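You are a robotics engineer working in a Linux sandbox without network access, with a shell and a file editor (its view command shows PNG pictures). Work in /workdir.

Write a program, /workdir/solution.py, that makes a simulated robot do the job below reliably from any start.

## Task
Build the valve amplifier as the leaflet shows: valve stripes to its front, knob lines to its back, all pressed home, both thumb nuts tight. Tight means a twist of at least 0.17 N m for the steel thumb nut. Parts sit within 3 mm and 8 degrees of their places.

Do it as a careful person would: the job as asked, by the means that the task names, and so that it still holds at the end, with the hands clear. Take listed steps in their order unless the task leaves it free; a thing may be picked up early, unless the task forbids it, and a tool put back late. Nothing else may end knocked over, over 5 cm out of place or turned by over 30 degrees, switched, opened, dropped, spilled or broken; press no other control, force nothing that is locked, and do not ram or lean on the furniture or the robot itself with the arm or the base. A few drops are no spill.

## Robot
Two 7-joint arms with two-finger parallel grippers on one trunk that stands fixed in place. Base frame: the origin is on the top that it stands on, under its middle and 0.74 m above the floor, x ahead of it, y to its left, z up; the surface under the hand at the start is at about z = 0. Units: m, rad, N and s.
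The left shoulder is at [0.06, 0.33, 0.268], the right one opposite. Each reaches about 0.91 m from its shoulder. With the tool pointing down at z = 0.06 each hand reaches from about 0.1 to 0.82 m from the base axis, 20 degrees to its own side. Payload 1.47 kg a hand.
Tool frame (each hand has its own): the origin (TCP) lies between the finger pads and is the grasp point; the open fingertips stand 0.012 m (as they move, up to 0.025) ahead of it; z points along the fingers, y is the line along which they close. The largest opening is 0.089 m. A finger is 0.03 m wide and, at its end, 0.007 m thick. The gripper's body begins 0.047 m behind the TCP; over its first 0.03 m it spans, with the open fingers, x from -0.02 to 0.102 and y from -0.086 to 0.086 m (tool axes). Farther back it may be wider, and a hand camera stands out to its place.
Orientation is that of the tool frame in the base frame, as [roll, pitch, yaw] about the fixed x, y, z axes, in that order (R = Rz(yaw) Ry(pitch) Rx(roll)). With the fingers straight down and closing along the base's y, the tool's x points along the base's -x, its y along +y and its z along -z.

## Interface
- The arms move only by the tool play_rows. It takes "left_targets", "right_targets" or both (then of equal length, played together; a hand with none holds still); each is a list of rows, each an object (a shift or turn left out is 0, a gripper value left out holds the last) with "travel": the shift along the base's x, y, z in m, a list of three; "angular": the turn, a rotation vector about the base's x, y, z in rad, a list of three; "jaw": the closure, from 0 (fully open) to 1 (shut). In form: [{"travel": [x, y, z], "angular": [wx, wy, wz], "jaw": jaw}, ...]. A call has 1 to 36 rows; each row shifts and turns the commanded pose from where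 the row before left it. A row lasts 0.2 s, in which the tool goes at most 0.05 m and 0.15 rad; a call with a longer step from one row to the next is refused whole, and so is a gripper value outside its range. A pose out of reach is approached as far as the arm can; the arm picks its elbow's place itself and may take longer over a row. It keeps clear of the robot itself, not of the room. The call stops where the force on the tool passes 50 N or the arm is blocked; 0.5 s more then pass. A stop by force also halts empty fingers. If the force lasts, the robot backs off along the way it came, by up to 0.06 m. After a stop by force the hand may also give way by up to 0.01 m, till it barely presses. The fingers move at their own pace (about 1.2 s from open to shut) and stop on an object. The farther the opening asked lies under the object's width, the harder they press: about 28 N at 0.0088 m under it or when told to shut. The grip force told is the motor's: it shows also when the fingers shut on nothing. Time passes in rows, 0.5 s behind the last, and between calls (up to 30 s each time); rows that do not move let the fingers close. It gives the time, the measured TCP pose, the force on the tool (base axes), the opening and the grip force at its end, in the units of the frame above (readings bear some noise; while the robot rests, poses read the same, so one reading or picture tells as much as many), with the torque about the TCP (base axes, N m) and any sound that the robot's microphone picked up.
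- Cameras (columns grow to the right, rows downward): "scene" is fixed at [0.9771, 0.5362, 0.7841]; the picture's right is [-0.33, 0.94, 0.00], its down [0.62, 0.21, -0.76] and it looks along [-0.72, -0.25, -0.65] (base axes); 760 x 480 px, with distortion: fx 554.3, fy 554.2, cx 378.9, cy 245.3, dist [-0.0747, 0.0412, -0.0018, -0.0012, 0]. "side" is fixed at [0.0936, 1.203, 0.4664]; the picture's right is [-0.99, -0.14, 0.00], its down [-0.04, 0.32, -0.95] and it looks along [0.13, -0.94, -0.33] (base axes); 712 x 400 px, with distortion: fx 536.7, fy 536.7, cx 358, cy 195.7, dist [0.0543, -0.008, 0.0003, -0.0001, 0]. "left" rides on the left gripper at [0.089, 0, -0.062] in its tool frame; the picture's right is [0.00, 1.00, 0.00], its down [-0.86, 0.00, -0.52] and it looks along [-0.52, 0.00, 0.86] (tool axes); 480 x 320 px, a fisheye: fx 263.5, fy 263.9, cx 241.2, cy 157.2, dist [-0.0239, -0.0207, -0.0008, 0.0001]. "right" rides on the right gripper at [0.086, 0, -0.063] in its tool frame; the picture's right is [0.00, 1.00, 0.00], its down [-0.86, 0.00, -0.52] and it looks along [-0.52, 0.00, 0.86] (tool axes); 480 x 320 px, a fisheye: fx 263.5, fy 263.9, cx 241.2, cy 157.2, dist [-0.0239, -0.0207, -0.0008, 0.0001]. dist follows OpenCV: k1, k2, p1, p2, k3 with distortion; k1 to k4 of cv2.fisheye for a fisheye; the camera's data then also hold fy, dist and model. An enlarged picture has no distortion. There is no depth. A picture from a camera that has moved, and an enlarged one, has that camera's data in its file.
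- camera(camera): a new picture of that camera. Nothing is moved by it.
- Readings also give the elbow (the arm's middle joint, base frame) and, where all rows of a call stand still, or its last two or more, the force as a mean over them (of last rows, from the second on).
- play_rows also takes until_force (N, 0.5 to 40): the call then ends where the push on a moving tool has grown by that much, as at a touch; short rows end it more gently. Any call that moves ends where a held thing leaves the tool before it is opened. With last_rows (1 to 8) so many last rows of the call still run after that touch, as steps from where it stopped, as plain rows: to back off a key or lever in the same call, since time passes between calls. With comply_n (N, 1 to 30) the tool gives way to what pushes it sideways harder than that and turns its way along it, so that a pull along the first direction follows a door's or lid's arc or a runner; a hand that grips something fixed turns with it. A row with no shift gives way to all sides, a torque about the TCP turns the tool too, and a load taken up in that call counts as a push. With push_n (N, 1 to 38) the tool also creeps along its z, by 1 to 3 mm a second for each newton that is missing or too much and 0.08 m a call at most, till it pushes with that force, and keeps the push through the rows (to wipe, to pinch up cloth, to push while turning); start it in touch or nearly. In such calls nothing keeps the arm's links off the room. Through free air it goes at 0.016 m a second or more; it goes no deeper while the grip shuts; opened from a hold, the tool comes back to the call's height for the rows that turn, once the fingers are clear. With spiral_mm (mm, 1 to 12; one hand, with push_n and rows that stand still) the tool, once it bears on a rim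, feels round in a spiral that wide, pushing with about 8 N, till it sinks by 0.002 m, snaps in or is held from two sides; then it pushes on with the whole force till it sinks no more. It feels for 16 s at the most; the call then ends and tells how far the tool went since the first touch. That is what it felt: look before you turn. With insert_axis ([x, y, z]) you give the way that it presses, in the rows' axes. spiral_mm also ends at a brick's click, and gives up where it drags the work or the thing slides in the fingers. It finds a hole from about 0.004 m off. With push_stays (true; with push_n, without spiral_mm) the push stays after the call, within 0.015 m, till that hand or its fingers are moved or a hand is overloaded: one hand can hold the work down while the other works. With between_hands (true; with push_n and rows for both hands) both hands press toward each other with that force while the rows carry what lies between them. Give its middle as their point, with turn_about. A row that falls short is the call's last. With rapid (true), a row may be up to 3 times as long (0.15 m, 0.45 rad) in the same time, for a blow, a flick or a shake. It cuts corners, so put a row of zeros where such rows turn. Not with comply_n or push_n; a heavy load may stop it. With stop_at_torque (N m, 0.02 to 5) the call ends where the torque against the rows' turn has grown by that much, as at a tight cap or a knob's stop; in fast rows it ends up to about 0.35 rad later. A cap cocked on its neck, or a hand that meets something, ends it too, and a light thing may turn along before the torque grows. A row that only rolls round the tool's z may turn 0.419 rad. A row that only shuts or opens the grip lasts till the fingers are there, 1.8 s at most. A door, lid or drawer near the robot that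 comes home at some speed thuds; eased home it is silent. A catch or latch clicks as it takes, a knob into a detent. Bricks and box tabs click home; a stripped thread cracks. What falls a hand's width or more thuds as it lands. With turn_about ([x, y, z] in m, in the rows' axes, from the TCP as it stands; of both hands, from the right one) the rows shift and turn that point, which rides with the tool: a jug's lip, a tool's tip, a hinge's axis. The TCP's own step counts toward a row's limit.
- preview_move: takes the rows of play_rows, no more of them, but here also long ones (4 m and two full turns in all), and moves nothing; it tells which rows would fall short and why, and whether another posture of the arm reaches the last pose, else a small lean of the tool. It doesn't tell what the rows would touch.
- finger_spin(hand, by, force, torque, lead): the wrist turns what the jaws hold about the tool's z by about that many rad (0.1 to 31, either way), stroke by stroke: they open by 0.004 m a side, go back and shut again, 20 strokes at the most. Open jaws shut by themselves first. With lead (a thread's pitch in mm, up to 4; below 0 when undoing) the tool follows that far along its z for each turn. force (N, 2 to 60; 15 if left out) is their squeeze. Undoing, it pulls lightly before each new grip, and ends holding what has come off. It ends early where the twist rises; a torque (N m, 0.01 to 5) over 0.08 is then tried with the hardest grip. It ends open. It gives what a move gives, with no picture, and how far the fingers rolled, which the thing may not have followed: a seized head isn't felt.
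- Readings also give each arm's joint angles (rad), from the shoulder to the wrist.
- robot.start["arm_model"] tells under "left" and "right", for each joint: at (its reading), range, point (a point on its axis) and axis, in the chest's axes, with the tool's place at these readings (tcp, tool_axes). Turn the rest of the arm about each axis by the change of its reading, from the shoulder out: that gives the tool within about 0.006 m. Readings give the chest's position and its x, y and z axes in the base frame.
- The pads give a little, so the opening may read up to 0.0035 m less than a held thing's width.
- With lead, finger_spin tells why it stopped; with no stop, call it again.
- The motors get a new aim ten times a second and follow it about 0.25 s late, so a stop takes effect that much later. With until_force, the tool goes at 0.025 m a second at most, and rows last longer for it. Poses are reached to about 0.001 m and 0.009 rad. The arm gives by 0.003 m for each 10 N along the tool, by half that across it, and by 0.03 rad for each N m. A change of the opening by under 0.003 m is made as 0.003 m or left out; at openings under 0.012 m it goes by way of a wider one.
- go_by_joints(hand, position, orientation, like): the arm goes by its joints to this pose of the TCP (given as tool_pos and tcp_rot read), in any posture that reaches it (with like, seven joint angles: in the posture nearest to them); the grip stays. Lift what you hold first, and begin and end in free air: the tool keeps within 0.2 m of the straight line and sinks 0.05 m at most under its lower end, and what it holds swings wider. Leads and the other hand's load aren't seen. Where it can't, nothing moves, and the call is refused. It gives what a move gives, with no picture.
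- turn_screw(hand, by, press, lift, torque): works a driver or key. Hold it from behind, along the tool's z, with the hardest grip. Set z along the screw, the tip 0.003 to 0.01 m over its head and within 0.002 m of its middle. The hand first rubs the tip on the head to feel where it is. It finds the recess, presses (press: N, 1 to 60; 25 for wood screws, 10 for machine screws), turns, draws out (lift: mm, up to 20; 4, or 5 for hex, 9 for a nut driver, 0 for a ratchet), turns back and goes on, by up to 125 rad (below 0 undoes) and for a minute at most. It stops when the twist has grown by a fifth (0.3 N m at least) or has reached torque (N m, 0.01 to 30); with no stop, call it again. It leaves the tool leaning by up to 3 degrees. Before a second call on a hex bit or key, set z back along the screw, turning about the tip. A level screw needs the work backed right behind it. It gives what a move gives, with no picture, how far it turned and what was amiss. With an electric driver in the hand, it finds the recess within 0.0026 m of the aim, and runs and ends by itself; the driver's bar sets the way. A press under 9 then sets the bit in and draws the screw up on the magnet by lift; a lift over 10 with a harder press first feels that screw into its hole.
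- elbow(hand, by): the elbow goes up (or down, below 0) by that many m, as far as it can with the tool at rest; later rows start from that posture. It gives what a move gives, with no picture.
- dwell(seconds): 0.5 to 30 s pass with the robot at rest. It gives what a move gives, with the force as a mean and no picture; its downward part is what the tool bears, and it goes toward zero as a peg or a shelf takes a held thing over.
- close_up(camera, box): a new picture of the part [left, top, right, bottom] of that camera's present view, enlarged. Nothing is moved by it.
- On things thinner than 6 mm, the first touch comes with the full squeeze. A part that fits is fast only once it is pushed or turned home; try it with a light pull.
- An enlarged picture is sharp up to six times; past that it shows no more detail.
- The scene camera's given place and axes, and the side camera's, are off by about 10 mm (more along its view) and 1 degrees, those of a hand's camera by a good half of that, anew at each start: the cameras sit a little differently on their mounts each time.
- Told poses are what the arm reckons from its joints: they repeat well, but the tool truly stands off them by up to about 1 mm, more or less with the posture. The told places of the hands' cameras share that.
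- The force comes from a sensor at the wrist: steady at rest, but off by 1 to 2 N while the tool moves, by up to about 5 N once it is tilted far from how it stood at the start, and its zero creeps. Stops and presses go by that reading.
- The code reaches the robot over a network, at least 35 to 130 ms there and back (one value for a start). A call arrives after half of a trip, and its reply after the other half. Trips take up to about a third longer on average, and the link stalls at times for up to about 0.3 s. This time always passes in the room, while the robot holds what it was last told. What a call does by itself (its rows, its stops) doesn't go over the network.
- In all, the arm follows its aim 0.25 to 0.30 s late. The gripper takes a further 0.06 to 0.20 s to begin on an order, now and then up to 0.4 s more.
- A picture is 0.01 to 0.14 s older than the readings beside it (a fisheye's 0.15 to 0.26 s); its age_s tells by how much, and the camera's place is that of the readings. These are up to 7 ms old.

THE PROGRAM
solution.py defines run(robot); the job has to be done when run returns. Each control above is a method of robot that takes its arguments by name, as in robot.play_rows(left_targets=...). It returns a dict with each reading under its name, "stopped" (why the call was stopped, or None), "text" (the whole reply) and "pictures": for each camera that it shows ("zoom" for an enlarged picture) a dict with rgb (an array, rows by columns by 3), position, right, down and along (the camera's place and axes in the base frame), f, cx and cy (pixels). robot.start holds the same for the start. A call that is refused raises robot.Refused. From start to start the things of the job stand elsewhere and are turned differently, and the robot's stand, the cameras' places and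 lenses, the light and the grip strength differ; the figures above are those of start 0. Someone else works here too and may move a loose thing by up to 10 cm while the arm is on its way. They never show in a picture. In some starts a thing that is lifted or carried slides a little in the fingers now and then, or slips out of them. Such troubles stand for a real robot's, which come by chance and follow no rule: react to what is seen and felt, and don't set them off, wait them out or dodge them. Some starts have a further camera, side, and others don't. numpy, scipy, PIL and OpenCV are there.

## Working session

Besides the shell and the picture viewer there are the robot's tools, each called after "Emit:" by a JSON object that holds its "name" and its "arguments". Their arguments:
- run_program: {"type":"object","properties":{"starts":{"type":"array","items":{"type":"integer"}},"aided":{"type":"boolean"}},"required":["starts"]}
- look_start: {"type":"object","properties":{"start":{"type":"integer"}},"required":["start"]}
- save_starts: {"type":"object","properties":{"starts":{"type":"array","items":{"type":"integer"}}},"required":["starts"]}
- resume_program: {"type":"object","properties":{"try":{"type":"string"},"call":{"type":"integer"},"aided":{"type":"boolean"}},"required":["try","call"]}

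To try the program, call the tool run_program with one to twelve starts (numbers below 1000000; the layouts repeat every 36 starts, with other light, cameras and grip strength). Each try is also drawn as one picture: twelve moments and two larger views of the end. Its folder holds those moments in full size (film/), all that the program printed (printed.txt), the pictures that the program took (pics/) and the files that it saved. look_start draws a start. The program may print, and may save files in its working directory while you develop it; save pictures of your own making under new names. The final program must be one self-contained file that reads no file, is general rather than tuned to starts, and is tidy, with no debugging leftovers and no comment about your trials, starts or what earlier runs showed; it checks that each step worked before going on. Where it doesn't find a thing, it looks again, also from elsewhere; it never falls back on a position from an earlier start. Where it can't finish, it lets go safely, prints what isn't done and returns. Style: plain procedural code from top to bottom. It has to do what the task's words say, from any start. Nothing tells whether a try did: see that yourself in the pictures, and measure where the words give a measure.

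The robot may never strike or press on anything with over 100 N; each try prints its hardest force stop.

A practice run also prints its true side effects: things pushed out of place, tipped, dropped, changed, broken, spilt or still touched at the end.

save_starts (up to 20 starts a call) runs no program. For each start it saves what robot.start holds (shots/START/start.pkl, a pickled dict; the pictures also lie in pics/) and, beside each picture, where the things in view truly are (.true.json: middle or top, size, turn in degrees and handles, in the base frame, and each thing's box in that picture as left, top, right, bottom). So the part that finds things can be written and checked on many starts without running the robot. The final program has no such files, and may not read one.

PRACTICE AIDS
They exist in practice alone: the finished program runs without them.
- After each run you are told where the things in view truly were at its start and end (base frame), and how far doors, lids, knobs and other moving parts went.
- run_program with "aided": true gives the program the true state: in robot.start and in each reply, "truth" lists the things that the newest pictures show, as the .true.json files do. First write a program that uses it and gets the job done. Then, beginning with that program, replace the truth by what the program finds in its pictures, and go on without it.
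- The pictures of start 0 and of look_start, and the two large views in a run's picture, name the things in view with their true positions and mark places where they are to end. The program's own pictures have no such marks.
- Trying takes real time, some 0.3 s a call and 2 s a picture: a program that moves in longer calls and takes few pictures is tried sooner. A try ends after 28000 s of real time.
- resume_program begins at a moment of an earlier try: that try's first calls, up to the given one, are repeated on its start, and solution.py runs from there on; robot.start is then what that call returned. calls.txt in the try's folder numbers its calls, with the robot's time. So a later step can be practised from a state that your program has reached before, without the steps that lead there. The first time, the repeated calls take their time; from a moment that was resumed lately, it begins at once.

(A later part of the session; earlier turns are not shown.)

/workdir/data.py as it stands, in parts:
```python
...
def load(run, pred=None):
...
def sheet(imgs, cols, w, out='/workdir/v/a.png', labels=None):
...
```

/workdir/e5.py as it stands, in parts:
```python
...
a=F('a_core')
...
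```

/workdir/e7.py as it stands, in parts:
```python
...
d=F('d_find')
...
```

```bash
cd /workdir && grep -v '^\[[0-9]*s c[0-9]*\]  \.' runs/025_start237/log.txt | cut -c1-185 | awk '/DONE GAIN/{f=1} f' | sed -n '1,60p'
```

```text
[281s c146] DONE GAIN knob snap
[281s c146]   grasp 1.8149 left [219.0, 229.0] 0.0
[288s c148] RECOGNISE cap  0.53 [0.3, -0.091, 0.015] -> cap sc 0.59/0.51 at [0.3, -0.0893, 0.0175] yaw -101 tilt 0 ERR [0.0, 0.7, -0.5] yaw -11.2 truetilt 0
[288s c148] EXAMINE cap sc 0.59/0.51 at [0.2998, -0.0895, 0.018] yaw -101 tilt 0 ERR [-0.2, 0.5, -0.0] yaw -11.2 truetilt 0
[288s c148]   grasp 1.8151 left [219.0, 229.0] 0.0
[304s c157] PRINT lamp cap: DROPPED
[368s c201] RECOGNISE cap T 0.74 [0.277, 0.686, 0.016] -> cup sc 0.21/0.00 at [0.2799, 0.6883, 0.0092] yaw 0 tilt 0
[368s c202] RECOGNISE cap T 0.66 [0.422, 0.691, 0.015] -> cup sc 0.29/0.00 at [0.4419, 0.6826, 0.0096] yaw 0 tilt 0
[386s c204] RECOGNISE cap T 0.82 [0.388, 0.685, 0.019] -> nut sc 0.32/0.12 at [0.3691, 0.6946, 0.0135] yaw -101 tilt 0 ERR [-50.9, 724.6, -4.5] yaw -11.2 truetilt 0
[386s c205] RECOGNISE cap T 0.70 [0.288, 0.658, 0.019] -> cup sc 0.13/0.00 at [0.2824, 0.6639, 0.0083] yaw -0 tilt 0
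[386s c205] PRINT lamp cap: no cap is to be found
[444s c241] RECOGNISE cap T 0.62 [0.285, 0.651, 0.019] -> knob sc 0.27/0.11 at [0.2838, 0.6661, 0.019] yaw -89 tilt 99 ERR [38.8, 357.1, -45.0] yaw 11.7 truetilt 0
[454s c249] RECOGNISE cap T 0.76 [0.278, 0.686, 0.016] -> cup sc 0.20/0.00 at [0.2798, 0.688, 0.0087] yaw 0 tilt 0
[454s c250] RECOGNISE cap T 0.66 [0.456, 0.664, 0.019] -> nut sc 0.39/0.30 at [0.4402, 0.6815, 0.0201] yaw 149 tilt 45 ERR [20.2, 711.5, 2.1] yaw -120.8 truetilt 0
[459s c252] RECOGNISE nut T 0.39 [0.44, 0.681, 0.02] -> cup sc 0.28/0.00 at [0.4617, 0.6684, 0.0093] yaw -0 tilt 0
[477s c254] RECOGNISE cap T 0.91 [0.392, 0.684, 0.019] -> cup sc 0.15/0.00 at [0.3909, 0.6676, 0.009] yaw -0 tilt 0
[477s c254] PRINT lamp cap: no cap is to be found
[540s c294] RECOGNISE cap T 0.80 [0.287, 0.686, 0.015] -> cup sc 0.19/0.00 at [0.2799, 0.6882, 0.01] yaw -0 tilt 0
[540s c295] RECOGNISE cap T 0.95 [0.282, 0.664, 0.015] -> cap sc 0.41/0.06 at [0.2743, 0.6803, 0.0188] yaw -90 tilt 121 ERR [-12.7, 783.3, 0.8] yaw -121.9 truetilt 180
[540s c296] RECOGNISE cap T 0.85 [0.392, 0.684, 0.019] -> knob sc 0.26/0.16 at [0.4047, 0.6797, 0.0195] yaw -122 tilt 91 ERR [159.7, 370.7, -44.5] yaw -21.0 truetilt 0
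[540s c296] PRINT lamp cap: no cap is to be found
[617s c333] RECOGNISE cap T 0.59 [0.285, 0.651, 0.019] -> knob sc 0.27/0.10 at [0.2834, 0.6662, 0.0189] yaw -90 tilt 99 ERR [38.4, 357.2, -45.1] yaw 11.5 truetilt 0
[627s c341] RECOGNISE cap T 0.76 [0.282, 0.674, 0.016] -> cup sc 0.18/0.00 at [0.2802, 0.6876, 0.0098] yaw 0 tilt 0
[627s c342] RECOGNISE cap T 0.97 [0.392, 0.684, 0.019] -> knob sc 0.25/0.15 at [0.4024, 0.679, 0.0197] yaw 140 tilt 89 ERR [157.4, 370.0, -44.3] yaw -118.9 truetilt 0
[627s c342] PRINT lamp cap: no cap is to be found
[643s c343] FAILED cap
[643s c343]   grasp 2.6334 left [-1.0, -1.0] -0.12
[650s c345] RECOGNISE knob  0.70 [0.22, -0.089, 0.018] -> knob sc 0.68/0.65 at [0.2208, -0.0902, 0.0189] yaw -101 tilt 0 ERR [0.8, -0.2, 0.9] yaw 8.8 truetilt 0
[650s c345] EXAMINE knob sc 0.69/0.66 at [0.22, -0.0901, 0.018] yaw -101 tilt 0 ERR [0.0, -0.1, -0.0] yaw 8.8 truetilt 0
[650s c345]   mark 1.65 yaw -109.8
[650s c345]   grasp 2.6522 left [0.0, 9.0] 0.0
[674s c356] PRINT TONE knob: DROPPED
[683s c366] RECOGNISE knob T 1.56 [0.296, 0.007, 0.014] -> knob sc 0.43/0.25 at [0.2981, 0.0074, 0.015] yaw 179 tilt 172 ERR [2.1, -1.6, 2.0] yaw -53.7 truetilt 21
[690s c368] RECOGNISE knob T 0.43 [0.298, 0.007, 0.015] -> knob sc 0.43/0.35 at [0.2999, 0.0076, 0.0149] yaw 180 tilt 177 ERR [3.9, -1.4, 1.9] yaw -53.3 truetilt 21
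[690s c368] PRINT TONE knob: the hand cannot get round the knob as it lies
[703s c378] RECOGNISE knob T 1.74 [0.277, 0.143, 0.062] -> knob sc 0.44/0.37 at [0.279, 0.1451, 0.0616] yaw -179 tilt 163 ERR [-17.0, 136.1, 48.6] yaw -51.7 truetilt 21
[703s c378]   HOLD left [0.2836, 0.1449, 0.0803] psi -2 lean -0.48 w 0.021 mid [0.005, -0.0, 0.019] stand 7.0
[712s c381] RECOGNISE knob T 0.44 [0.279, 0.145, 0.062] -> cup sc 0.00/0.00 at [0.2269, 0.1481, 0.009] yaw 0 tilt 0
[712s c381] PRINT TONE knob: the knob is not where it was
[726s c391] RECOGNISE knob  1.80 [0.286, -0.105, 0.013] -> nut sc 0.30/0.19 at [0.2875, -0.1014, 0.0126] yaw -101 tilt 0 ERR [-132.5, -11.4, -5.4] yaw -11.2 truetilt 0
[731s c393] RECOGNISE nut  0.30 [0.288, -0.101, 0.013] -> knob sc 0.32/0.30 at [0.2832, -0.1044, 0.0104] yaw -101 tilt 0 ERR [84.2, -30.4, -7.6] yaw -146.2 truetilt 0
[734s c395] RECOGNISE knob  1.73 [0.197, -0.075, 0.014] -> knob sc 0.68/0.62 at [0.1981, -0.0734, 0.0171] yaw -101 tilt 0 ERR [-0.9, 0.6, -0.9] yaw -146.2 truetilt 0
[734s c395]   grasp 2.5947 left [229.0, 229.0] 0.0
[741s c397] RECOGNISE knob  0.68 [0.198, -0.073, 0.017] -> knob sc 0.61/0.54 at [0.1977, -0.0738, 0.0187] yaw -101 tilt 0 ERR [-1.3, 0.2, 0.7] yaw -146.2 truetilt 0
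[741s c397] EXAMINE knob sc 0.62/0.55 at [0.198, -0.0735, 0.018] yaw -101 tilt 0 ERR [-1.0, 0.5, -0.0] yaw -146.2 truetilt 0
[741s c397]   mark 1.27 yaw 44.8
[741s c397]   grasp 2.9286 left [225.0, 79.0] 0.0
[760s c405]   mark 0.64 yaw -100.9
[760s c405] LOAD knob sc 0.00/0.00 at [0.233, 0.2575, 0.0956] yaw -101 tilt 0 ERR [-0.0, -0.5, -0.4] yaw 1.1 truetilt 0 in tool [-0.0649, -0.0746, 29.5116]
[760s c406] CHASSIS chassis sc 0.83/0.31 at [0.2847, 0.1939, 0.0] yaw -101 tilt 0 ERR [-0.3, -0.1, -0.0] yaw -0.2 truetilt 0
[765s c409]   mark 0.62 yaw -101.1
[765s c409] LOAD knob sc 0.00/0.00 at [0.2334, 0.2582, 0.0741] yaw -101 tilt 1 ERR [-0.6, -0.8, -0.9] yaw 0.9 truetilt 0 in tool [-0.4386, -0.2359, 29.4901]
[771s c412]   mark 0.62 yaw -101.0
[771s c412] LOAD knob sc 0.00/0.00 at [0.2335, 0.2566, 0.0647] yaw -101 tilt 1 ERR [-0.5, -0.4, -0.3] yaw 1.0 truetilt 1 in tool [-0.0139, -0.4004, 29.5862]
[777s c417] CHASSIS chassis sc 0.73/0.18 at [0.2846, 0.1935, 0.0] yaw -101 tilt 0 ERR [-0.4, -0.5, -0.0] yaw -0.2 truetilt 0
[777s c418]   mark 0.87 yaw -101.4
[777s c418] SEAT knob sc 0.75/0.62 at [0.2339, 0.257, 0.0644] yaw -101 tilt 0 ERR [-0.1, -0.0, 0.4] yaw -0.4 truetilt 0 MISS [-0.3, -0.0, 0.4] skew -0.1
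[777s c418] DONE TONE knob snap
[792s c426] RECOGNISE nut  1.46 [0.287, -0.103, 0.013] -> nut sc 0.33/0.28 at [0.2863, -0.099, 0.0126] yaw 177 tilt 151 ERR [-133.7, -9.0, -5.4] yaw -92.6 truetilt 0
[797s c428] RECOGNISE nut T 0.33 [0.286, -0.099, 0.013] -> knob sc 0.33/0.30 at [0.2825, -0.1048, 0.0096] yaw -101 tilt 0 ERR [-13.5, -113.8, -3.4] yaw 25.8 truetilt 21
```

```bash
cd /workdir && cat data.py off.py; cat k7.py
```

```text
import pickle, glob, cv2, numpy as np
def load(run, pred=None):
    out = []
    with open(f'/workdir/runs/{run}/pics.pkl', 'rb') as f:
        while True:
            try: d = pickle.load(f)
            except Exception: break
            if pred is None or pred(d):
                d['rgb'] = cv2.imdecode(d['rgb'], 1); d['run'] = run; out.append(d)
    return out
def start(run): return pickle.load(open(f'/workdir/runs/{run}/start.pkl', 'rb'))
def sheet(imgs, cols, w, out='/workdir/v/a.png', labels=None):
    T = []
    for i, im in enumerate(imgs):
        im = cv2.resize(im, (w, int(round(w * im.shape[0] / im.shape[1]))), interpolation=cv2.INTER_AREA if im.shape[1] > w else cv2.INTER_CUBIC)
        if labels is not None:
            im = im.copy()
            for j, l in enumerate(str(labels[i]).split('\n')):
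                cv2.putText(im, l, (2, 11 + 12 * j), 0, .38, (0, 0, 0), 3); cv2.putText(im, l, (2, 11 + 12 * j), 0, .38, (255, 255, 0), 1)
        T.append(im)
    h = max(t.shape[0] for t in T); rows = (len(T) + cols - 1) // cols
    M = np.zeros((rows * h, cols * w, 3), np.uint8)
    for i, t in enumerate(T): M[i // cols * h:i // cols * h + t.shape[0], i % cols * w:i % cols * w + w] = t
    cv2.imwrite(out, M[..., ::-1])
"""offline harness: exec the sources, give helpers"""
import sys, time
from data import *
def boot(*files):
    G = sys.modules['__main__'].__dict__
    for f in ('a_core', 'b_vision') + files: exec(compile(open(f'/workdir/src/{f}.py').read(), f, 'exec'), G)
    src = open('/workdir/src/aided.py').read(); exec(src[:src.index('def absorb')], G)
    G['log'] = print
    return G
class Fake:
    class Refused(Exception): pass
    def __init__(s, run): s.start = start(run)
def draw(view, parts, G=None, col=(0, 255, 0), img=None):
    G = sys.modules['__main__'].__dict__
    img = view['rgb'].copy() if img is None else img
    for p in parts:
        e = G['visible_edges'](view, p)
        if len(e):
            for u, v in G['project'](view, G['place_of'](p, e[:, 0])): img[int(round(v)), int(round(u))] = col
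    return img
def prep(v, T=None):
    G = sys.modules['__main__'].__dict__
    v['cache'] = {}
    if 'opening' in v: v['screens'] = [(v['tool'], G['finger_boxes'](v['opening']))]
    return G['retrimmed'](v, T[v['run'], v['hand']]) if T else v
RUNS = [f'015_start{s}' for s in (36, 38, 39, 42, 43, 51, 52, 55, 57, 60, 62, 70)]

RUNS2 = [f'017_start{s}' for s in (72, 74, 75, 77, 78, 88)]
def restore(v):
    S = sys.modules['__main__'].S
    st = v['state']; S.trim = dict(st['trim'])
    for k in ('chassis', 'leaflet', 'loose', 'fitted', 'held', 'vacated', 'calibrated', 'cups'): setattr(S, k, st.get(k, []))
    return prep(v)
from off import *
boot('c_shapes','d_find','e_work')
D=[d for d in pickle.load(open('k5.pkl','rb')) if d[1]=='nut' and d[0]['stack'][-1]!='inspect_load']
begin(Fake('024_start176'))
for v,k,c,tilt,yaw in D[int(sys.argv[1])::2]:
    v=restore(v)
    if c[2]>.05 or (tilt<3 and v['call']%3): continue
    level=.005
    s=recognise(v,dict(rested('nut',np.eye(3),level),level=level,p=np.r_[c[:2],c[2]-.0085]))
    t=np.degrees(np.arccos(s['R'][2,2]))
    print(v['run'][-3:],v['call'],v['stack'][-1][:4],'true',tilt,'->',s['kind'],'%.0f %.2f/%.2f'%(t,s['score'],s['proof']),((middle(s)-c)*1000).round(),'BAD'*bool(s['kind']!='nut' or abs(t-tilt)>15))
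```

```bash
cd /workdir && cat > k8.py <<'E'
from data import *
A=load('025_start237',lambda d:d['call'] in (366,368,378,391,393,426))+load('025_start235',lambda d:d['call'] in (110,112,114,199,277,279))
sheet([a['rgb'] for a in A],4,380,labels=[a['run'][-3:]+' %d'%a['call'] for a in A])
E
python k8.py
```

```text
(no output)
```

View /workdir/v/a.png

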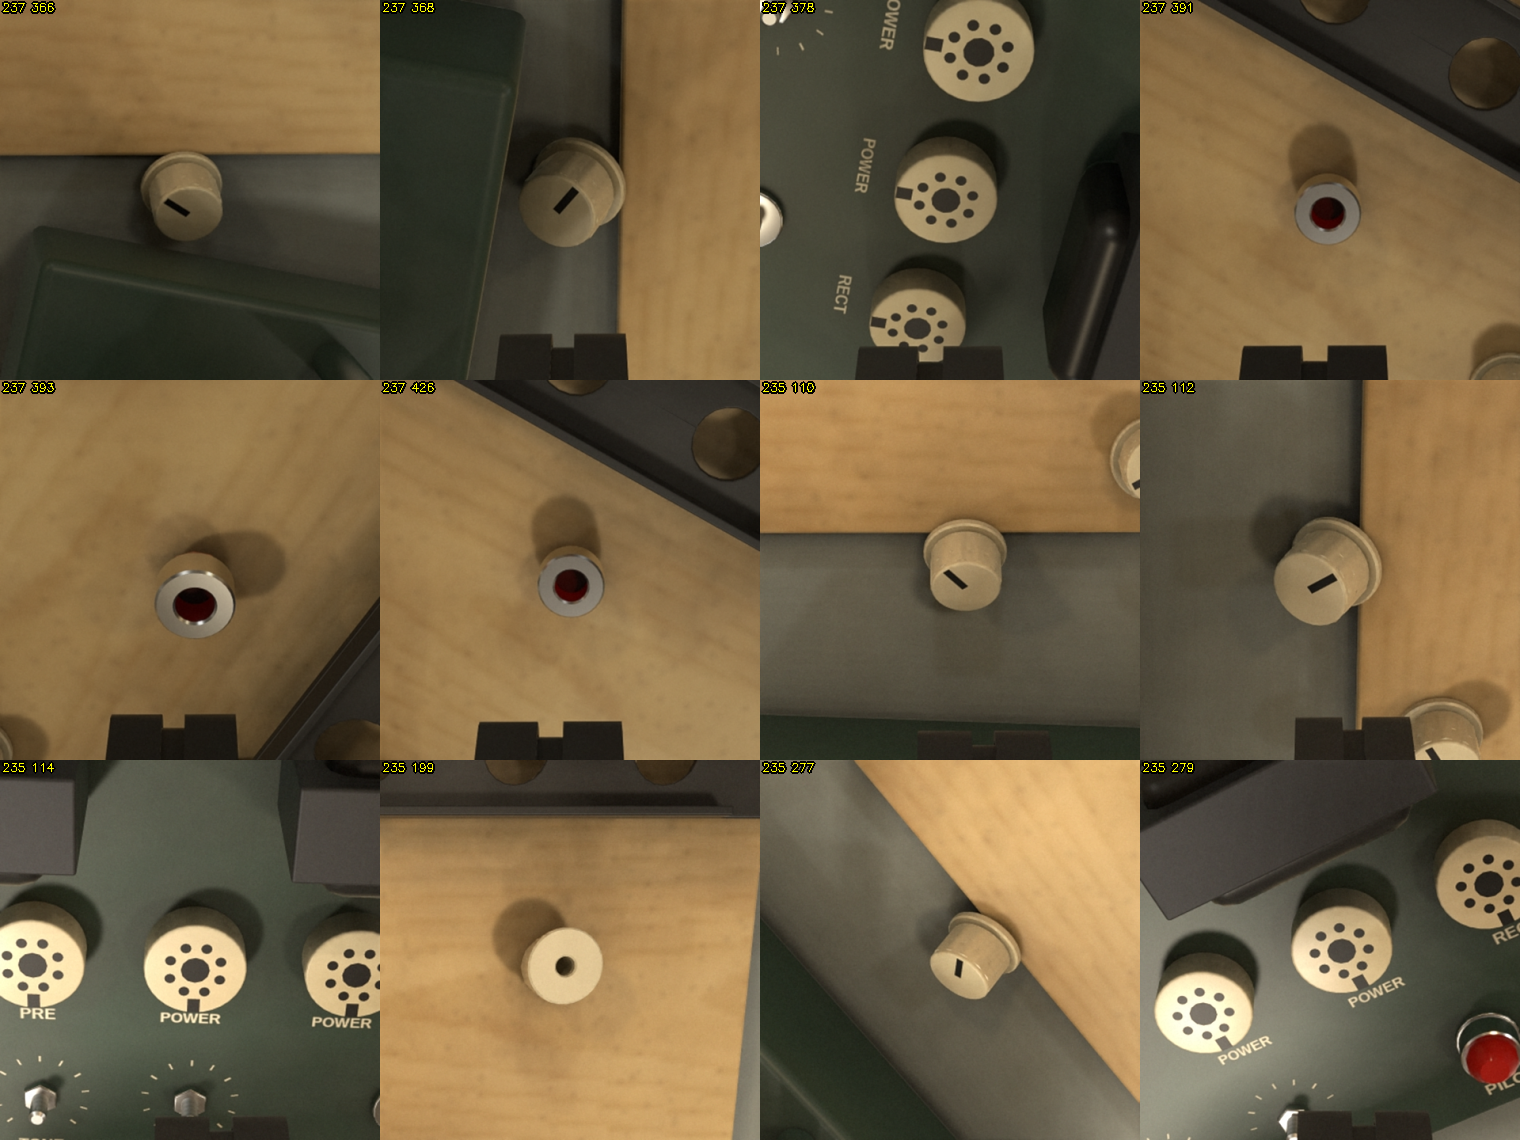

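```bash
cd /workdir && cat src/b_vision.py src/c_shapes.py
```

```text
# ---------------------------------------------------------------- outlines
# An outline is an array of short strokes, each a point on an edge and a second one just along it.

def strokes(points, directions):
    return np.stack([points, points + 1e-4 * unit(directions)], -2)


def ring(x, y, z, radius, step=0.0008):
    angles = np.linspace(0, 2 * np.pi, max(10, int(2 * np.pi * radius / step)), endpoint=False)
    out = np.c_[np.cos(angles), np.sin(angles), 0 * angles]
    return strokes(np.array([x, y, z]) + radius * out, np.cross(UP, out))


def line(a, b, step=0.0015):
    a, b = np.array(a), np.array(b)
    count = int(np.linalg.norm(b - a) / step) + 1
    return strokes(a + np.outer((np.arange(count) + 0.5) / count, b - a), b - a)


def frame_lines(x0, x1, y0, y1, z, step=0.0015):
    corners = [(x0, y0, z), (x1, y0, z), (x1, y1, z), (x0, y1, z)]
    return np.vstack([line(corners[k - 1], corners[k], step) for k in range(4)])


def lathe(profile):
    """Points and normals on a grid over a turned surface, given as (z, r) from the foot up."""
    corners = np.array(profile)
    rows = []
    for a, b in zip(corners[:-1], corners[1:]):
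        normal = unit(np.array([a[1] - b[1], b[0] - a[0]]))
        rows += [np.r_[point, normal] for point in np.linspace(a, b, int(np.linalg.norm(b - a) / 0.001) + 2)]
    z, r, up, out = np.array(rows).T[..., None, None]
    angles = np.linspace(0, 2 * np.pi, 72, endpoint=False)
    radial = np.c_[np.cos(angles), np.sin(angles), 0 * angles]
    return r * radial + z * UP, out * radial + up * UP


def silhouette(surface, eye):
    points, normals = surface
    facing = ((eye - points) * normals).sum(-1)
    found = []
    for axis in (0, 1):
        beyond = np.roll(facing, -1, axis)
        crossing = facing * beyond < 0
        crossing[-1] &= axis == 1
        share = (facing[crossing] / (facing - beyond)[crossing])[:, None]
        p, n = (v[crossing] + share * (np.roll(v, -1, axis)[crossing] - v[crossing]) for v in surface)
        found.append(strokes(p, np.cross(n, eye - p)))
    return np.vstack(found)


def outline(kind, eye):
    """The edges of a thing that show from a point, in the thing's own frame."""
    edges = EDGES[kind]
    if kind not in PROFILES:
        return edges
    edges = np.vstack([edges] + [silhouette(surface, eye) for surface in SURFACES[kind]])
    edges = edges[np.hypot(edges[:, 0, 0], edges[:, 0, 1]) > 0.002]
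    ray = edges[:, :1] + unit(eye - edges[:, :1]) * np.array([1, 2, 4, 7, 11, 16, 22, 29, 36, 43, 50])[:, None] * 1e-3
    z, r = np.array(PROFILES[kind]).T
    inside = np.hypot(ray[..., 0], ray[..., 1]) < np.interp(ray[..., 2], z, r, 0, 0) - 0.0003
    return edges[~inside.any(1)]


def in_frame(view, points, border=3):
    uv = project(view, points)
    return ((uv > border) & (uv < np.array(view["rgb"].shape[1::-1]) - 1 - border)).all(-1)


def hidden(view, points):
    """Which points lie behind the view's screens, each a frame with boxes in it."""
    mask = np.zeros(len(points), bool)
    for frame, boxes in view["screens"]:
        start = local(frame, points)
        ray = local(frame, view["at"]) - start + 1e-9
        for low, high in boxes:
            a, b = (low - start) / ray, (high - start) / ray
            mask |= np.maximum(np.minimum(a, b).max(1), 0) < np.minimum(np.maximum(a, b).min(1), 1)
    return mask


def screened(view, but=None):
    """The view with the known things as screens that hide what lies behind them."""
    near = [t for t in known_things() if t is not but
            and (t["kind"] not in TURNED or in_frame(view, middle(t), -0.06 / pixel_size(view, t["p"])))]
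    return dict(view, screens=view["screens"] + [(t, BOXES[t["kind"]]) for t in near])


def thinned(view, part, spacing):
    """The part's outline with a stroke every few pixels, in no order."""
    edges = outline(part["kind"], local(part, view["at"]))
    edges = edges[np.random.default_rng(0).permutation(len(edges))]
    cells = (project(view, place_of(part, edges[:, 0])) // spacing) @ [1, 10000]
    return edges[np.sort(np.unique(cells, return_index=True)[1])]


def visible_edges(view, part):
    edges = thinned(view, part, 4.0)
    edges = edges[in_frame(view, place_of(part, edges[:, 0]))]
    return edges[~hidden(view, place_of(part, edges[:, 0]))]


# ---------------------------------------------------------------- fitting outlines to pictures

UNSEEN = dict(score=0.0, proof=0.0, evidence=0.0)


def edge_field(view):
    """For each pixel the doubled direction across its edge, as long as the edge is clear (0 to 1)."""
    cache = view["cache"]
    if "field" not in cache:
        image = cv2.GaussianBlur(view["rgb"].astype(np.float32), (0, 0), 1.0)
        gx, gy = cv2.Sobel(image, -1, 1, 0) / 8, cv2.Sobel(image, -1, 0, 1) / 8
        doubled = np.dstack([(gx * gx - gy * gy).sum(2), (2 * gx * gy).sum(2)])
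        doubled = cv2.GaussianBlur(doubled, (0, 0), 0.6)
        energy = np.linalg.norm(doubled, axis=2)
        slope = np.sqrt(energy)
        ridge = np.maximum(slope - 0.8 * cv2.GaussianBlur(slope, (0, 0), 3), 0)
        floor = 1.2 * np.quantile(slope, 0.3) + 0.004 * image.mean(2)
        clarity = ridge / (cv2.dilate(ridge, np.ones((3, 3))) + floor)
        cache["field"] = doubled * (clarity / (energy + 1e-9))[..., None]
    return cache["field"]


def pixels_at(image, uv):
    uv = uv.astype(np.float32)
    return cv2.remap(image, uv[..., 0], uv[..., 1], cv2.INTER_LINEAR, borderMode=cv2.BORDER_REPLICATE)


def in_picture(view, part, edges):
    """Where strokes fall in a picture, and the directions across them."""
    uv = project(view, place_of(part, edges))
    along = unit(uv[:, 1] - uv[:, 0])
    return uv[:, 0], np.c_[-along[:, 1], along[:, 0]]


def responses(view, uv, across, offsets):
    """How clearly an edge runs the way of each stroke, at offsets across it."""
    field = pixels_at(edge_field(view), uv[:, None] + offsets[:, None] * across[:, None])
    doubled = np.c_[across[:, 0] ** 2 - across[:, 1] ** 2, 2 * across[:, 0] * across[:, 1]]
    return np.maximum(3 * (field * doubled[:, None]).sum(2) - 2 * np.linalg.norm(field, axis=2), 0)


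def pixel_size(view, p):
    return np.linalg.norm(p - view["at"]) / view["f"]


def refine(scene, spread, reach):
    """Finds the parameters that draw outlines onto edges; scene(x) lists the (view, thing) pairs."""
    spread = np.array(spread, float)
    x = np.zeros(len(spread))
    for round_ in range(12):
        pairs = scene(x * spread)
        nudged = [scene((x + 1e-3 * e) * spread) for e in np.eye(len(x))]
        if round_ % 4 == 0:
            outlines = [visible_edges(view, part) for view, part in pairs]
        normal, pull = np.eye(len(x)), -x
        for k, ((view, part), edges) in enumerate(zip(pairs, outlines)):
            if len(edges) < 8:
                continue
            uv, across = in_picture(view, part, edges)
            width = np.clip(reach * 0.75 ** round_ / pixel_size(view, part["p"]), 1.3, 20)
            offsets = np.arange(-int(2.5 * width), int(2.5 * width) + 1.0)
            votes = responses(view, uv, across, offsets) ** 2 * np.exp(-0.5 * (offsets / width) ** 2)
            total = votes.sum(1) + 1e-6
            weight = total / (total + 0.4) / (1.5 * width) ** 2
            slopes = np.array([((project(n[k][0], place_of(n[k][1], edges[:, 0])) - uv) * across).sum(1)
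                               for n in nudged]) / 1e-3
            normal += (slopes * weight) @ slopes.T
            pull += (slopes * weight) @ (votes @ offsets / total) * 1.3
        x = x + np.linalg.solve(normal, pull)
    return x * spread


def agreement(view, part):
    """How the picture bears the outline out: on average (score), in its weakest direction (proof) and in sum."""
    edges = visible_edges(view, part)
    if len(edges) < 20:
        return UNSEEN
    uv, across = in_picture(view, part, edges)
    slack = max(1.0, 0.0003 / pixel_size(view, part["p"]))
    borne = responses(view, uv, across, np.linspace(-slack, slack, 5)).max(1)
    weights = np.array([(across @ compass(a)[:2]) ** 6 for a in np.arange(6) * np.pi / 6])
    in_view = min(1.0, len(edges) / len(thinned(view, part, 4.0)) / 0.7)
    proof = in_view * (weights @ borne / (weights.sum(1) + 1)).min()
    return dict(score=borne.mean(), proof=proof, evidence=(borne - 0.2).sum())


def shifted(part, shift, rotation=(0, 0, 0)):
    """The part moved, and turned about its middle."""
    R = turn(rotation)
    pivot = middle(part)
    return dict(part, p=pivot + R @ (part["p"] - pivot) + shift, R=R @ part["R"])


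def likeness_maps(view, slack):
    """For eight directions: how much more than others it has an edge within slack pixels."""
    cache = view["cache"]
    if slack not in cache:
        field = cv2.GaussianBlur(edge_field(view), (0, 0), 0.8)
        length = np.linalg.norm(field, axis=2)
        disc = cv2.getStructuringElement(cv2.MORPH_ELLIPSE, (2 * slack + 1, 2 * slack + 1))
        maps = np.array([cv2.dilate(np.maximum(2 * field @ compass(a)[:2].astype(np.float32) - length, 0), disc)
                         for a in np.arange(8) * np.pi / 4])
        maps = np.array([cv2.GaussianBlur(m, (0, 0), 0.6 * slack) for m in maps - maps.mean(0)])
        maps[:, [0, -1]] = maps[:, :, [0, -1]] = 0
        cache[slack] = maps
    return cache[slack]


def sheen_maps(view):
    """For eight directions: where something grey shades across it, as a metal tube does."""
    cache = view["cache"]
    if "sheen" not in cache:
        image = cv2.GaussianBlur(view["rgb"].astype(np.float32), (0, 0), 1.5) + 4
        grey = np.log(image.mean(2))
        gx, gy = cv2.Sobel(grey, -1, 1, 0) / 8, cv2.Sobel(grey, -1, 0, 1) / 8
        neutral = image.min(2) > 0.58 * image.max(2)
        field = np.dstack([gx * gx - gy * gy, 2 * gx * gy]) / (gx * gx + gy * gy + 0.015 ** 2)[..., None]
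        maps = np.array([np.where(neutral, field @ compass(a)[:2].astype(np.float32), -0.5)
                         for a in np.arange(8) * np.pi / 4], np.float32)
        maps[:, [0, -1]] = maps[:, :, [0, -1]] = 0
        cache["sheen"] = maps
    return cache["sheen"]


def standout_maps(view):
    """Where the colour differs from that of the wider surroundings; the same for all directions."""
    cache = view["cache"]
    if "standout" not in cache:
        small = cv2.medianBlur(cv2.resize(view["rgb"], None, fx=0.25, fy=0.25, interpolation=cv2.INTER_AREA), 31)
        ground = cv2.resize(small, view["rgb"].shape[1::-1]).astype(np.float32)
        ratio = np.log((cv2.GaussianBlur(view["rgb"].astype(np.float32), (0, 0), 1.5) + 10) / (ground + 10))
        cache["standout"] = np.tile(np.tanh(3 * np.ptp(ratio, axis=2) + 1.5 * abs(ratio.mean(2))) ** 2, (8, 1, 1))
    return cache["standout"]


def lightness_maps(view):
    """Where the picture is lighter (up to 1) or darker (down to -1) than close by; the same for all directions."""
    cache = view["cache"]
    if "lightness" not in cache:
        grey = np.log(view["rgb"].mean(2, np.float32) + 8)
        contrast = np.tanh(3 * (cv2.GaussianBlur(grey, (0, 0), 3) - cv2.GaussianBlur(grey, (0, 0), 14)))
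        cache["lightness"] = np.tile(np.pad(contrast[1:-1, 1:-1], 1), (8, 1, 1))
    return cache["lightness"]


def novelty_maps(view):
    """Where the table looks different from an earlier picture taken from the same place."""
    cache = view["cache"]
    if "novelty" not in cache:
        earlier = retrimmed(view["earlier"], S.trim[view["hand"]])
        corners = grid(0.1, 0.2) + np.r_[view["at"][:2], 0.005]
        warp = cv2.getPerspectiveTransform(*(project(v, corners).astype(np.float32) for v in (earlier, view)))
        before = cv2.warpPerspective(earlier["rgb"], warp, view["rgb"].shape[1::-1], borderMode=cv2.BORDER_REPLICATE)
        now, then = (cv2.GaussianBlur(image.astype(np.float32), (0, 0), 2.0) + 10 for image in (view["rgb"], before))
        change = np.log(now / then)
        change -= np.median(change, (0, 1))
        cache["novelty"] = np.tile(np.tanh(4 * abs(change).max(2)) ** 2, (8, 1, 1))
    return cache["novelty"]


def likeness(view, part, edges, shifts, maps):
    """How well the part's strokes lie on what the maps show, after each of the shifts."""
    if len(edges) < 12:
        return np.zeros(len(shifts))
    across = in_picture(view, part, edges)[1]
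    height, width = maps.shape[1:]
    direction = np.round(heading(across.T) * 8 / np.pi).astype(int) % 8
    uv = project(view, place_of(part, edges[:, 0]).astype(np.float32) + shifts[:, None].astype(np.float32)) + 0.5
    u, v = np.clip(uv[..., 0], 0, width - 1).astype(int), np.clip(uv[..., 1], 0, height - 1).astype(int)
    return maps.take((direction * height + v) * width + u).mean(1)


def grid(reach, step, axes=np.eye(3)[:2]):
    ticks = np.arange(-reach, reach + step / 2, step)
    return np.stack(np.meshgrid(ticks, ticks), -1).reshape(-1, 2) @ axes


def peaks(scores, places, count, gap):
    """The indices of the best scores whose places lie apart."""
    scores, found = np.array(scores), []
    while len(found) < count and scores.max(initial=0) > 0:
        found.append(scores.argmax())
        scores[np.linalg.norm(places - places[found[-1]], axis=1) < gap] = 0
    return found


def fit(view, part, spread, reach, axes=np.eye(3)):
    """Refines a pose; spread tells how far it may be off along and round the three axes."""
    def moved(x):
        return shifted(part, x[:3] @ axes, x[3:] @ axes)
    best = moved(refine(lambda x: [(view, moved(x))], np.maximum(spread, 1e-6), reach))
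    return dict(best, **agreement(view, best))


def triangulated(views, part):
    """The pose that fits several pictures at once."""
    x = refine(lambda x: [(view, shifted(part, x[:3], x[3:])) for view in views], [0.005] * 3 + [0.15] * 3, 0.002)
    return shifted(part, x[:3], x[3:])


def locate(view, guesses, reach, spread, tries=3, axes=np.eye(3)):
    """The best fit within reach, along the first two axes, of any of the guessed poses."""
    step = max(reach / 12, 0.0006)
    shifts = grid(reach, step, axes[:2])
    maps = likeness_maps(view, int(np.clip(round(step / pixel_size(view, guesses[0]["p"])), 2, 8)))
    scores = np.concatenate([likeness(view, guess, visible_edges(view, guess)[:120], shifts, maps) for guess in guesses])
    poses = [(guess, shift) for guess in guesses for shift in shifts]
    places = np.vstack([np.c_[shifts + guess["p"], np.tile(0.02 * guess["R"].ravel(), (len(shifts), 1))]
                        for guess in guesses])
    fits = [fit(view, shifted(*poses[k]), spread, 1.5 * step, axes) for k in peaks(scores, places, tries, 3 * step)]
    return max(fits, key=lambda part: part["score"], default=dict(guesses[0], **UNSEEN))


def track(view, part, spread, reach, others=(), axes=np.eye(3)):
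    """The part near where it is expected, unless it shows clearly better farther off."""
    near = fit(view, part, spread, 0.0015, axes)
    far = locate(view, [part, *others], reach, np.r_[np.maximum(spread[:2], 0.002), spread[2:]], 3, axes)
    return far if far["score"] > near["score"] + 0.06 else near


def retrimmed(view, trim):
    at, axes = trimmed(*view["told"], trim)
    return dict(view, at=at, axes=axes)


def solve_trim(sightings, centre):
    """How the camera truly sits on the hand, and where the chassis stands, from its fits in several views."""
    anchors = np.array([[centre + x, y, z] for x in (-0.05, 0.05) for y, z in ((0.01, SOCKET_TOP), (FRONT_ROW, DECK))])
    spread = np.r_[[0.006] * 3, [0.01] * 3, 0.05, 0.05, 0.0005, 0.1, ([0.0004] * 3 + [0.0015] * 3) * len(sightings)]

    def misfit(scaled):
        x = scaled * spread
        points = place_of(shifted(S.chassis, x[6:9], UP * x[9]), anchors)
        gaps = [project(retrimmed(view, x[:6] + wobble), points) - project(view, place_of(seen, anchors))
                for (view, seen), wobble in zip(sightings, x[10:].reshape(-1, 6))]
        return np.r_[np.ravel(gaps) / 0.4, scaled]

    x = least_squares(misfit, np.zeros(len(spread))).x * spread
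    return x[:6], shifted(S.chassis, x[6:9] * [1, 1, 0], UP * x[9])


# ---------------------------------------------------------------- what the things look like

def millimetres(values):
    return np.array(values, float) / 1000


def dome(z, radius, height):
    return [(z + height * np.sin(a), radius * np.cos(a)) for a in np.linspace(0, np.pi / 2, 7)]


def valve_shape(glass, height, getter_radius):
    """A valve's solid profile, rings and glass."""
    getter = height - 8.2
    solid = [(12, 0), (12, 15.9), (31, 15.9), (31, 0), (getter, 0)] + dome(getter, getter_radius, 7.4)
    rings = [(12, 15.9), (31, 15.9), (39.5, 11.3), (height - 17.4, 11.3), (getter, getter_radius)]
    return solid, rings, glass


# Profiles and rings as (z, r) in mm.
TURNED = {
    "knob": ([(0, 0), (0, 13.4), (3, 13.4), (3.3, 11.4), (17.8, 10.8), (17.8, 0)], [(0, 13.4), (3, 13.4), (17.8, 10.8)]),
    "cap": ([(0, 0), (0, 10.5), (8.8, 10.5), (8.9, 9.4), (12.3, 8.8), (17.6, 4.9), (17.6, 0)],
            [(0, 10.5), (8.8, 10.5), (8.8, 9.4), (17.6, 4.9)]),
    "nut": ([(0, 0), (0, 8.8), (5, 8.8), (5.1, 12.2), (16.5, 12.2), (17, 11.9), (17, 0)],
            [(0, 3.7), (0, 8.8), (4.8, 9.0), (5.1, 11.9), (17, 11.9), (16.7, 3.4)]),
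    "shield": ([(0, 0), (0, 19.3), (65.8, 19.3), (65.8, 0)],
               [(0, 17.9), (0, 19.3), (8.7, 19.3), (57.3, 19.3), (65.8, 19.3), (65.8, 17.9)]),
    "stud": ([(0, 0), (0, 2.5), (11.5, 2.5), (11.5, 0)], [(11.5, 2.5)]),
    "short": valve_shape([(31, 14.1)] + dome(61, 14.1, 12.7), 74, 12.5),
    "tall": valve_shape([(31, 14.7)] + dome(77.2, 14.7, 12.5), 90, 12.7),
    "fat": valve_shape([(31, 13.4), (64.5, 19), (79.3, 14)] + dome(85.5, 14, 10.5), 96, 12.1),
}


def chassis_edges():
    edges = [frame_lines(-0.1596, 0.1596, -0.0945, 0.0945, 0.0498, 0.004), ring(PILOT, FRONT_ROW, 0.0547, 0.0113)]
    for x in SOCKETS:
        edges += [ring(x, 0, SOCKET_TOP, 0.00444), ring(x, 0, SOCKET_TOP - 0.0004, 0.01642, 0.0015),
                  frame_lines(x - 0.002, x + 0.002, -0.016, -0.011, SOCKET_TOP, 0.001)]
        edges += [ring(x + 0.00872 * np.cos(a), 0.00872 * np.sin(a), SOCKET_TOP, 0.00163)
                  for a in np.radians(np.arange(22.5, 360, 45))]
    for x in DIALS:
        for a in np.radians(np.arange(-45, 226, 27)):
            for flank in (-0.0005, 0.0005):
                centre = [x, FRONT_ROW, DECK + 0.0002] + flank * compass(a + np.pi / 2)
                edges.append(line(centre + 0.015 * compass(a), centre + 0.0172 * compass(a), 0.001))
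    for x in POSTS:
        edges += [ring(x, 0, 0.155, 0.0055), ring(x, 0, POST_TOP, 0.0025)]
    return np.vstack(edges)


def guard_edges():
    face = 0.0024
    edges = [ring(x, 0, face, 0.0109) for x in SOCKETS] + [ring(x, 0, face, 0.004) for x in POSTS]
    for s in (-1, 1):
        edges += [line([s * 0.16, -0.022, face], [s * 0.16, 0.022, face]),
                  line([-0.13, s * 0.022, 0.0115], [0.13, s * 0.022, 0.0115], 0.003)]
        edges += [line([end * 0.13, s * 0.022, face], [end * 0.16, s * 0.022, face]) for end in (-1, 1)]
    return np.vstack(edges)


def leaflet_edges():
    """Its border and the dark plan in its corner."""
    return np.vstack([frame_lines(-0.21, 0.21, 0, 0.297, 0, 0.006), frame_lines(0.044, 0.158, 0.011, 0.075, 0, 0.004)])


PROFILES = {kind: millimetres(shape[0]) for kind, shape in TURNED.items()}
SURFACES = {kind: [lathe(millimetres(profile)) for profile in shape[::2]] for kind, shape in TURNED.items()}
EDGES = {kind: np.vstack([ring(0, 0, z, r) for z, r in millimetres(shape[1])]) for kind, shape in TURNED.items()}
EDGES.update(chassis=chassis_edges(), guard=guard_edges(), leaflet=leaflet_edges(),
             cup=np.vstack([ring(0, 0, 0.012, 0.011), ring(0, 0, 0.012, 0.0145)]),
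             pointer=frame_lines(-0.0013, 0.0013, 0, 0.0102, 0.0184, 0.0002))


def polar(angles, radius, z):
    return np.stack(np.broadcast_arrays(radius * np.cos(angles), radius * np.sin(angles), z), -1)


def colours_at(view, part, points):
    """The colours at points given in the part's frame."""
    uv = project(view, place_of(part, points.reshape(-1, 1, 3)))
    return pixels_at(view["rgb"].astype(np.float32), uv).reshape(points.shape)


def read_mark(view, part, within=np.pi):
    """The part turned on its axis to where its line or stripe shows, and how clearly that shows."""
    turns = np.radians(np.arange(-180.0, 180))
    if part["kind"] == "knob":
        along, across = np.meshgrid(np.linspace(3, 8.4, 8), [-2.3, -1.8, -0.8, 0.8, 1.8, 2.3], indexing="ij")
        points = polar(turns[:, None, None] + np.arctan2(along, across), np.hypot(along, across), 18.2)
        values = -np.log(colours_at(view, part, points / 1000).mean(-1) + 8)
        shows = abs(turns) <= within
    else:
        radius, offset = np.meshgrid([14.7, 15.1, 15.5], np.radians([-18, -12, -6, 6, 12, 18]), indexing="ij")
        points = polar(turns[:, None, None] + offset - np.pi / 2, radius, 31.45)
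        values = np.log(colours_at(view, part, points / 1000).min(-1) + 15)
        shows = (abs(turns) <= within) & (abs(wrap(turns - np.pi / 2 - heading(local(part, view["at"])))) < 1.6)
    before, inside, after = np.moveaxis(values.reshape(360, -1, 3, 2).mean(-1), -1, 0)
    contrast = (inside - np.maximum(before, after)).mean(1) * shows
    best = contrast.argmax()
    near = np.arange(-12, 13)
    weight = np.maximum(contrast[(best + near) % 360] - contrast[best] / 2, 1e-9)
    R = part["R"] @ turn(UP * (turns[best] + np.radians(weight @ near / weight.sum())))
    if part["kind"] == "knob":
        pointer = fit(view, thing("pointer", part["p"], R), [0.001, 0.001, 0, 0, 0, 0.1], 0.0004, R.T)
        R = pointer["R"] if pointer["score"] > 0.5 else R
    return dict(part, R=R), contrast[best]


def tint(view, part, low, high, inner=0.0):
    """The usual colour of the part's surface between two heights and outside a radius."""
    points, normals = (v.reshape(-1, 3) for v in SURFACES[part["kind"]][0])
    facing = (unit(local(part, view["at"]) - points) * normals).sum(1) > 0.3
    points = points[facing & (points[:, 2] >= low) & (points[:, 2] <= high) & (apart(points, 0) >= inner)]
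    return np.median(colours_at(view, part, points[::3]), 0) + 2 if len(points) else np.full(3, np.nan)
```

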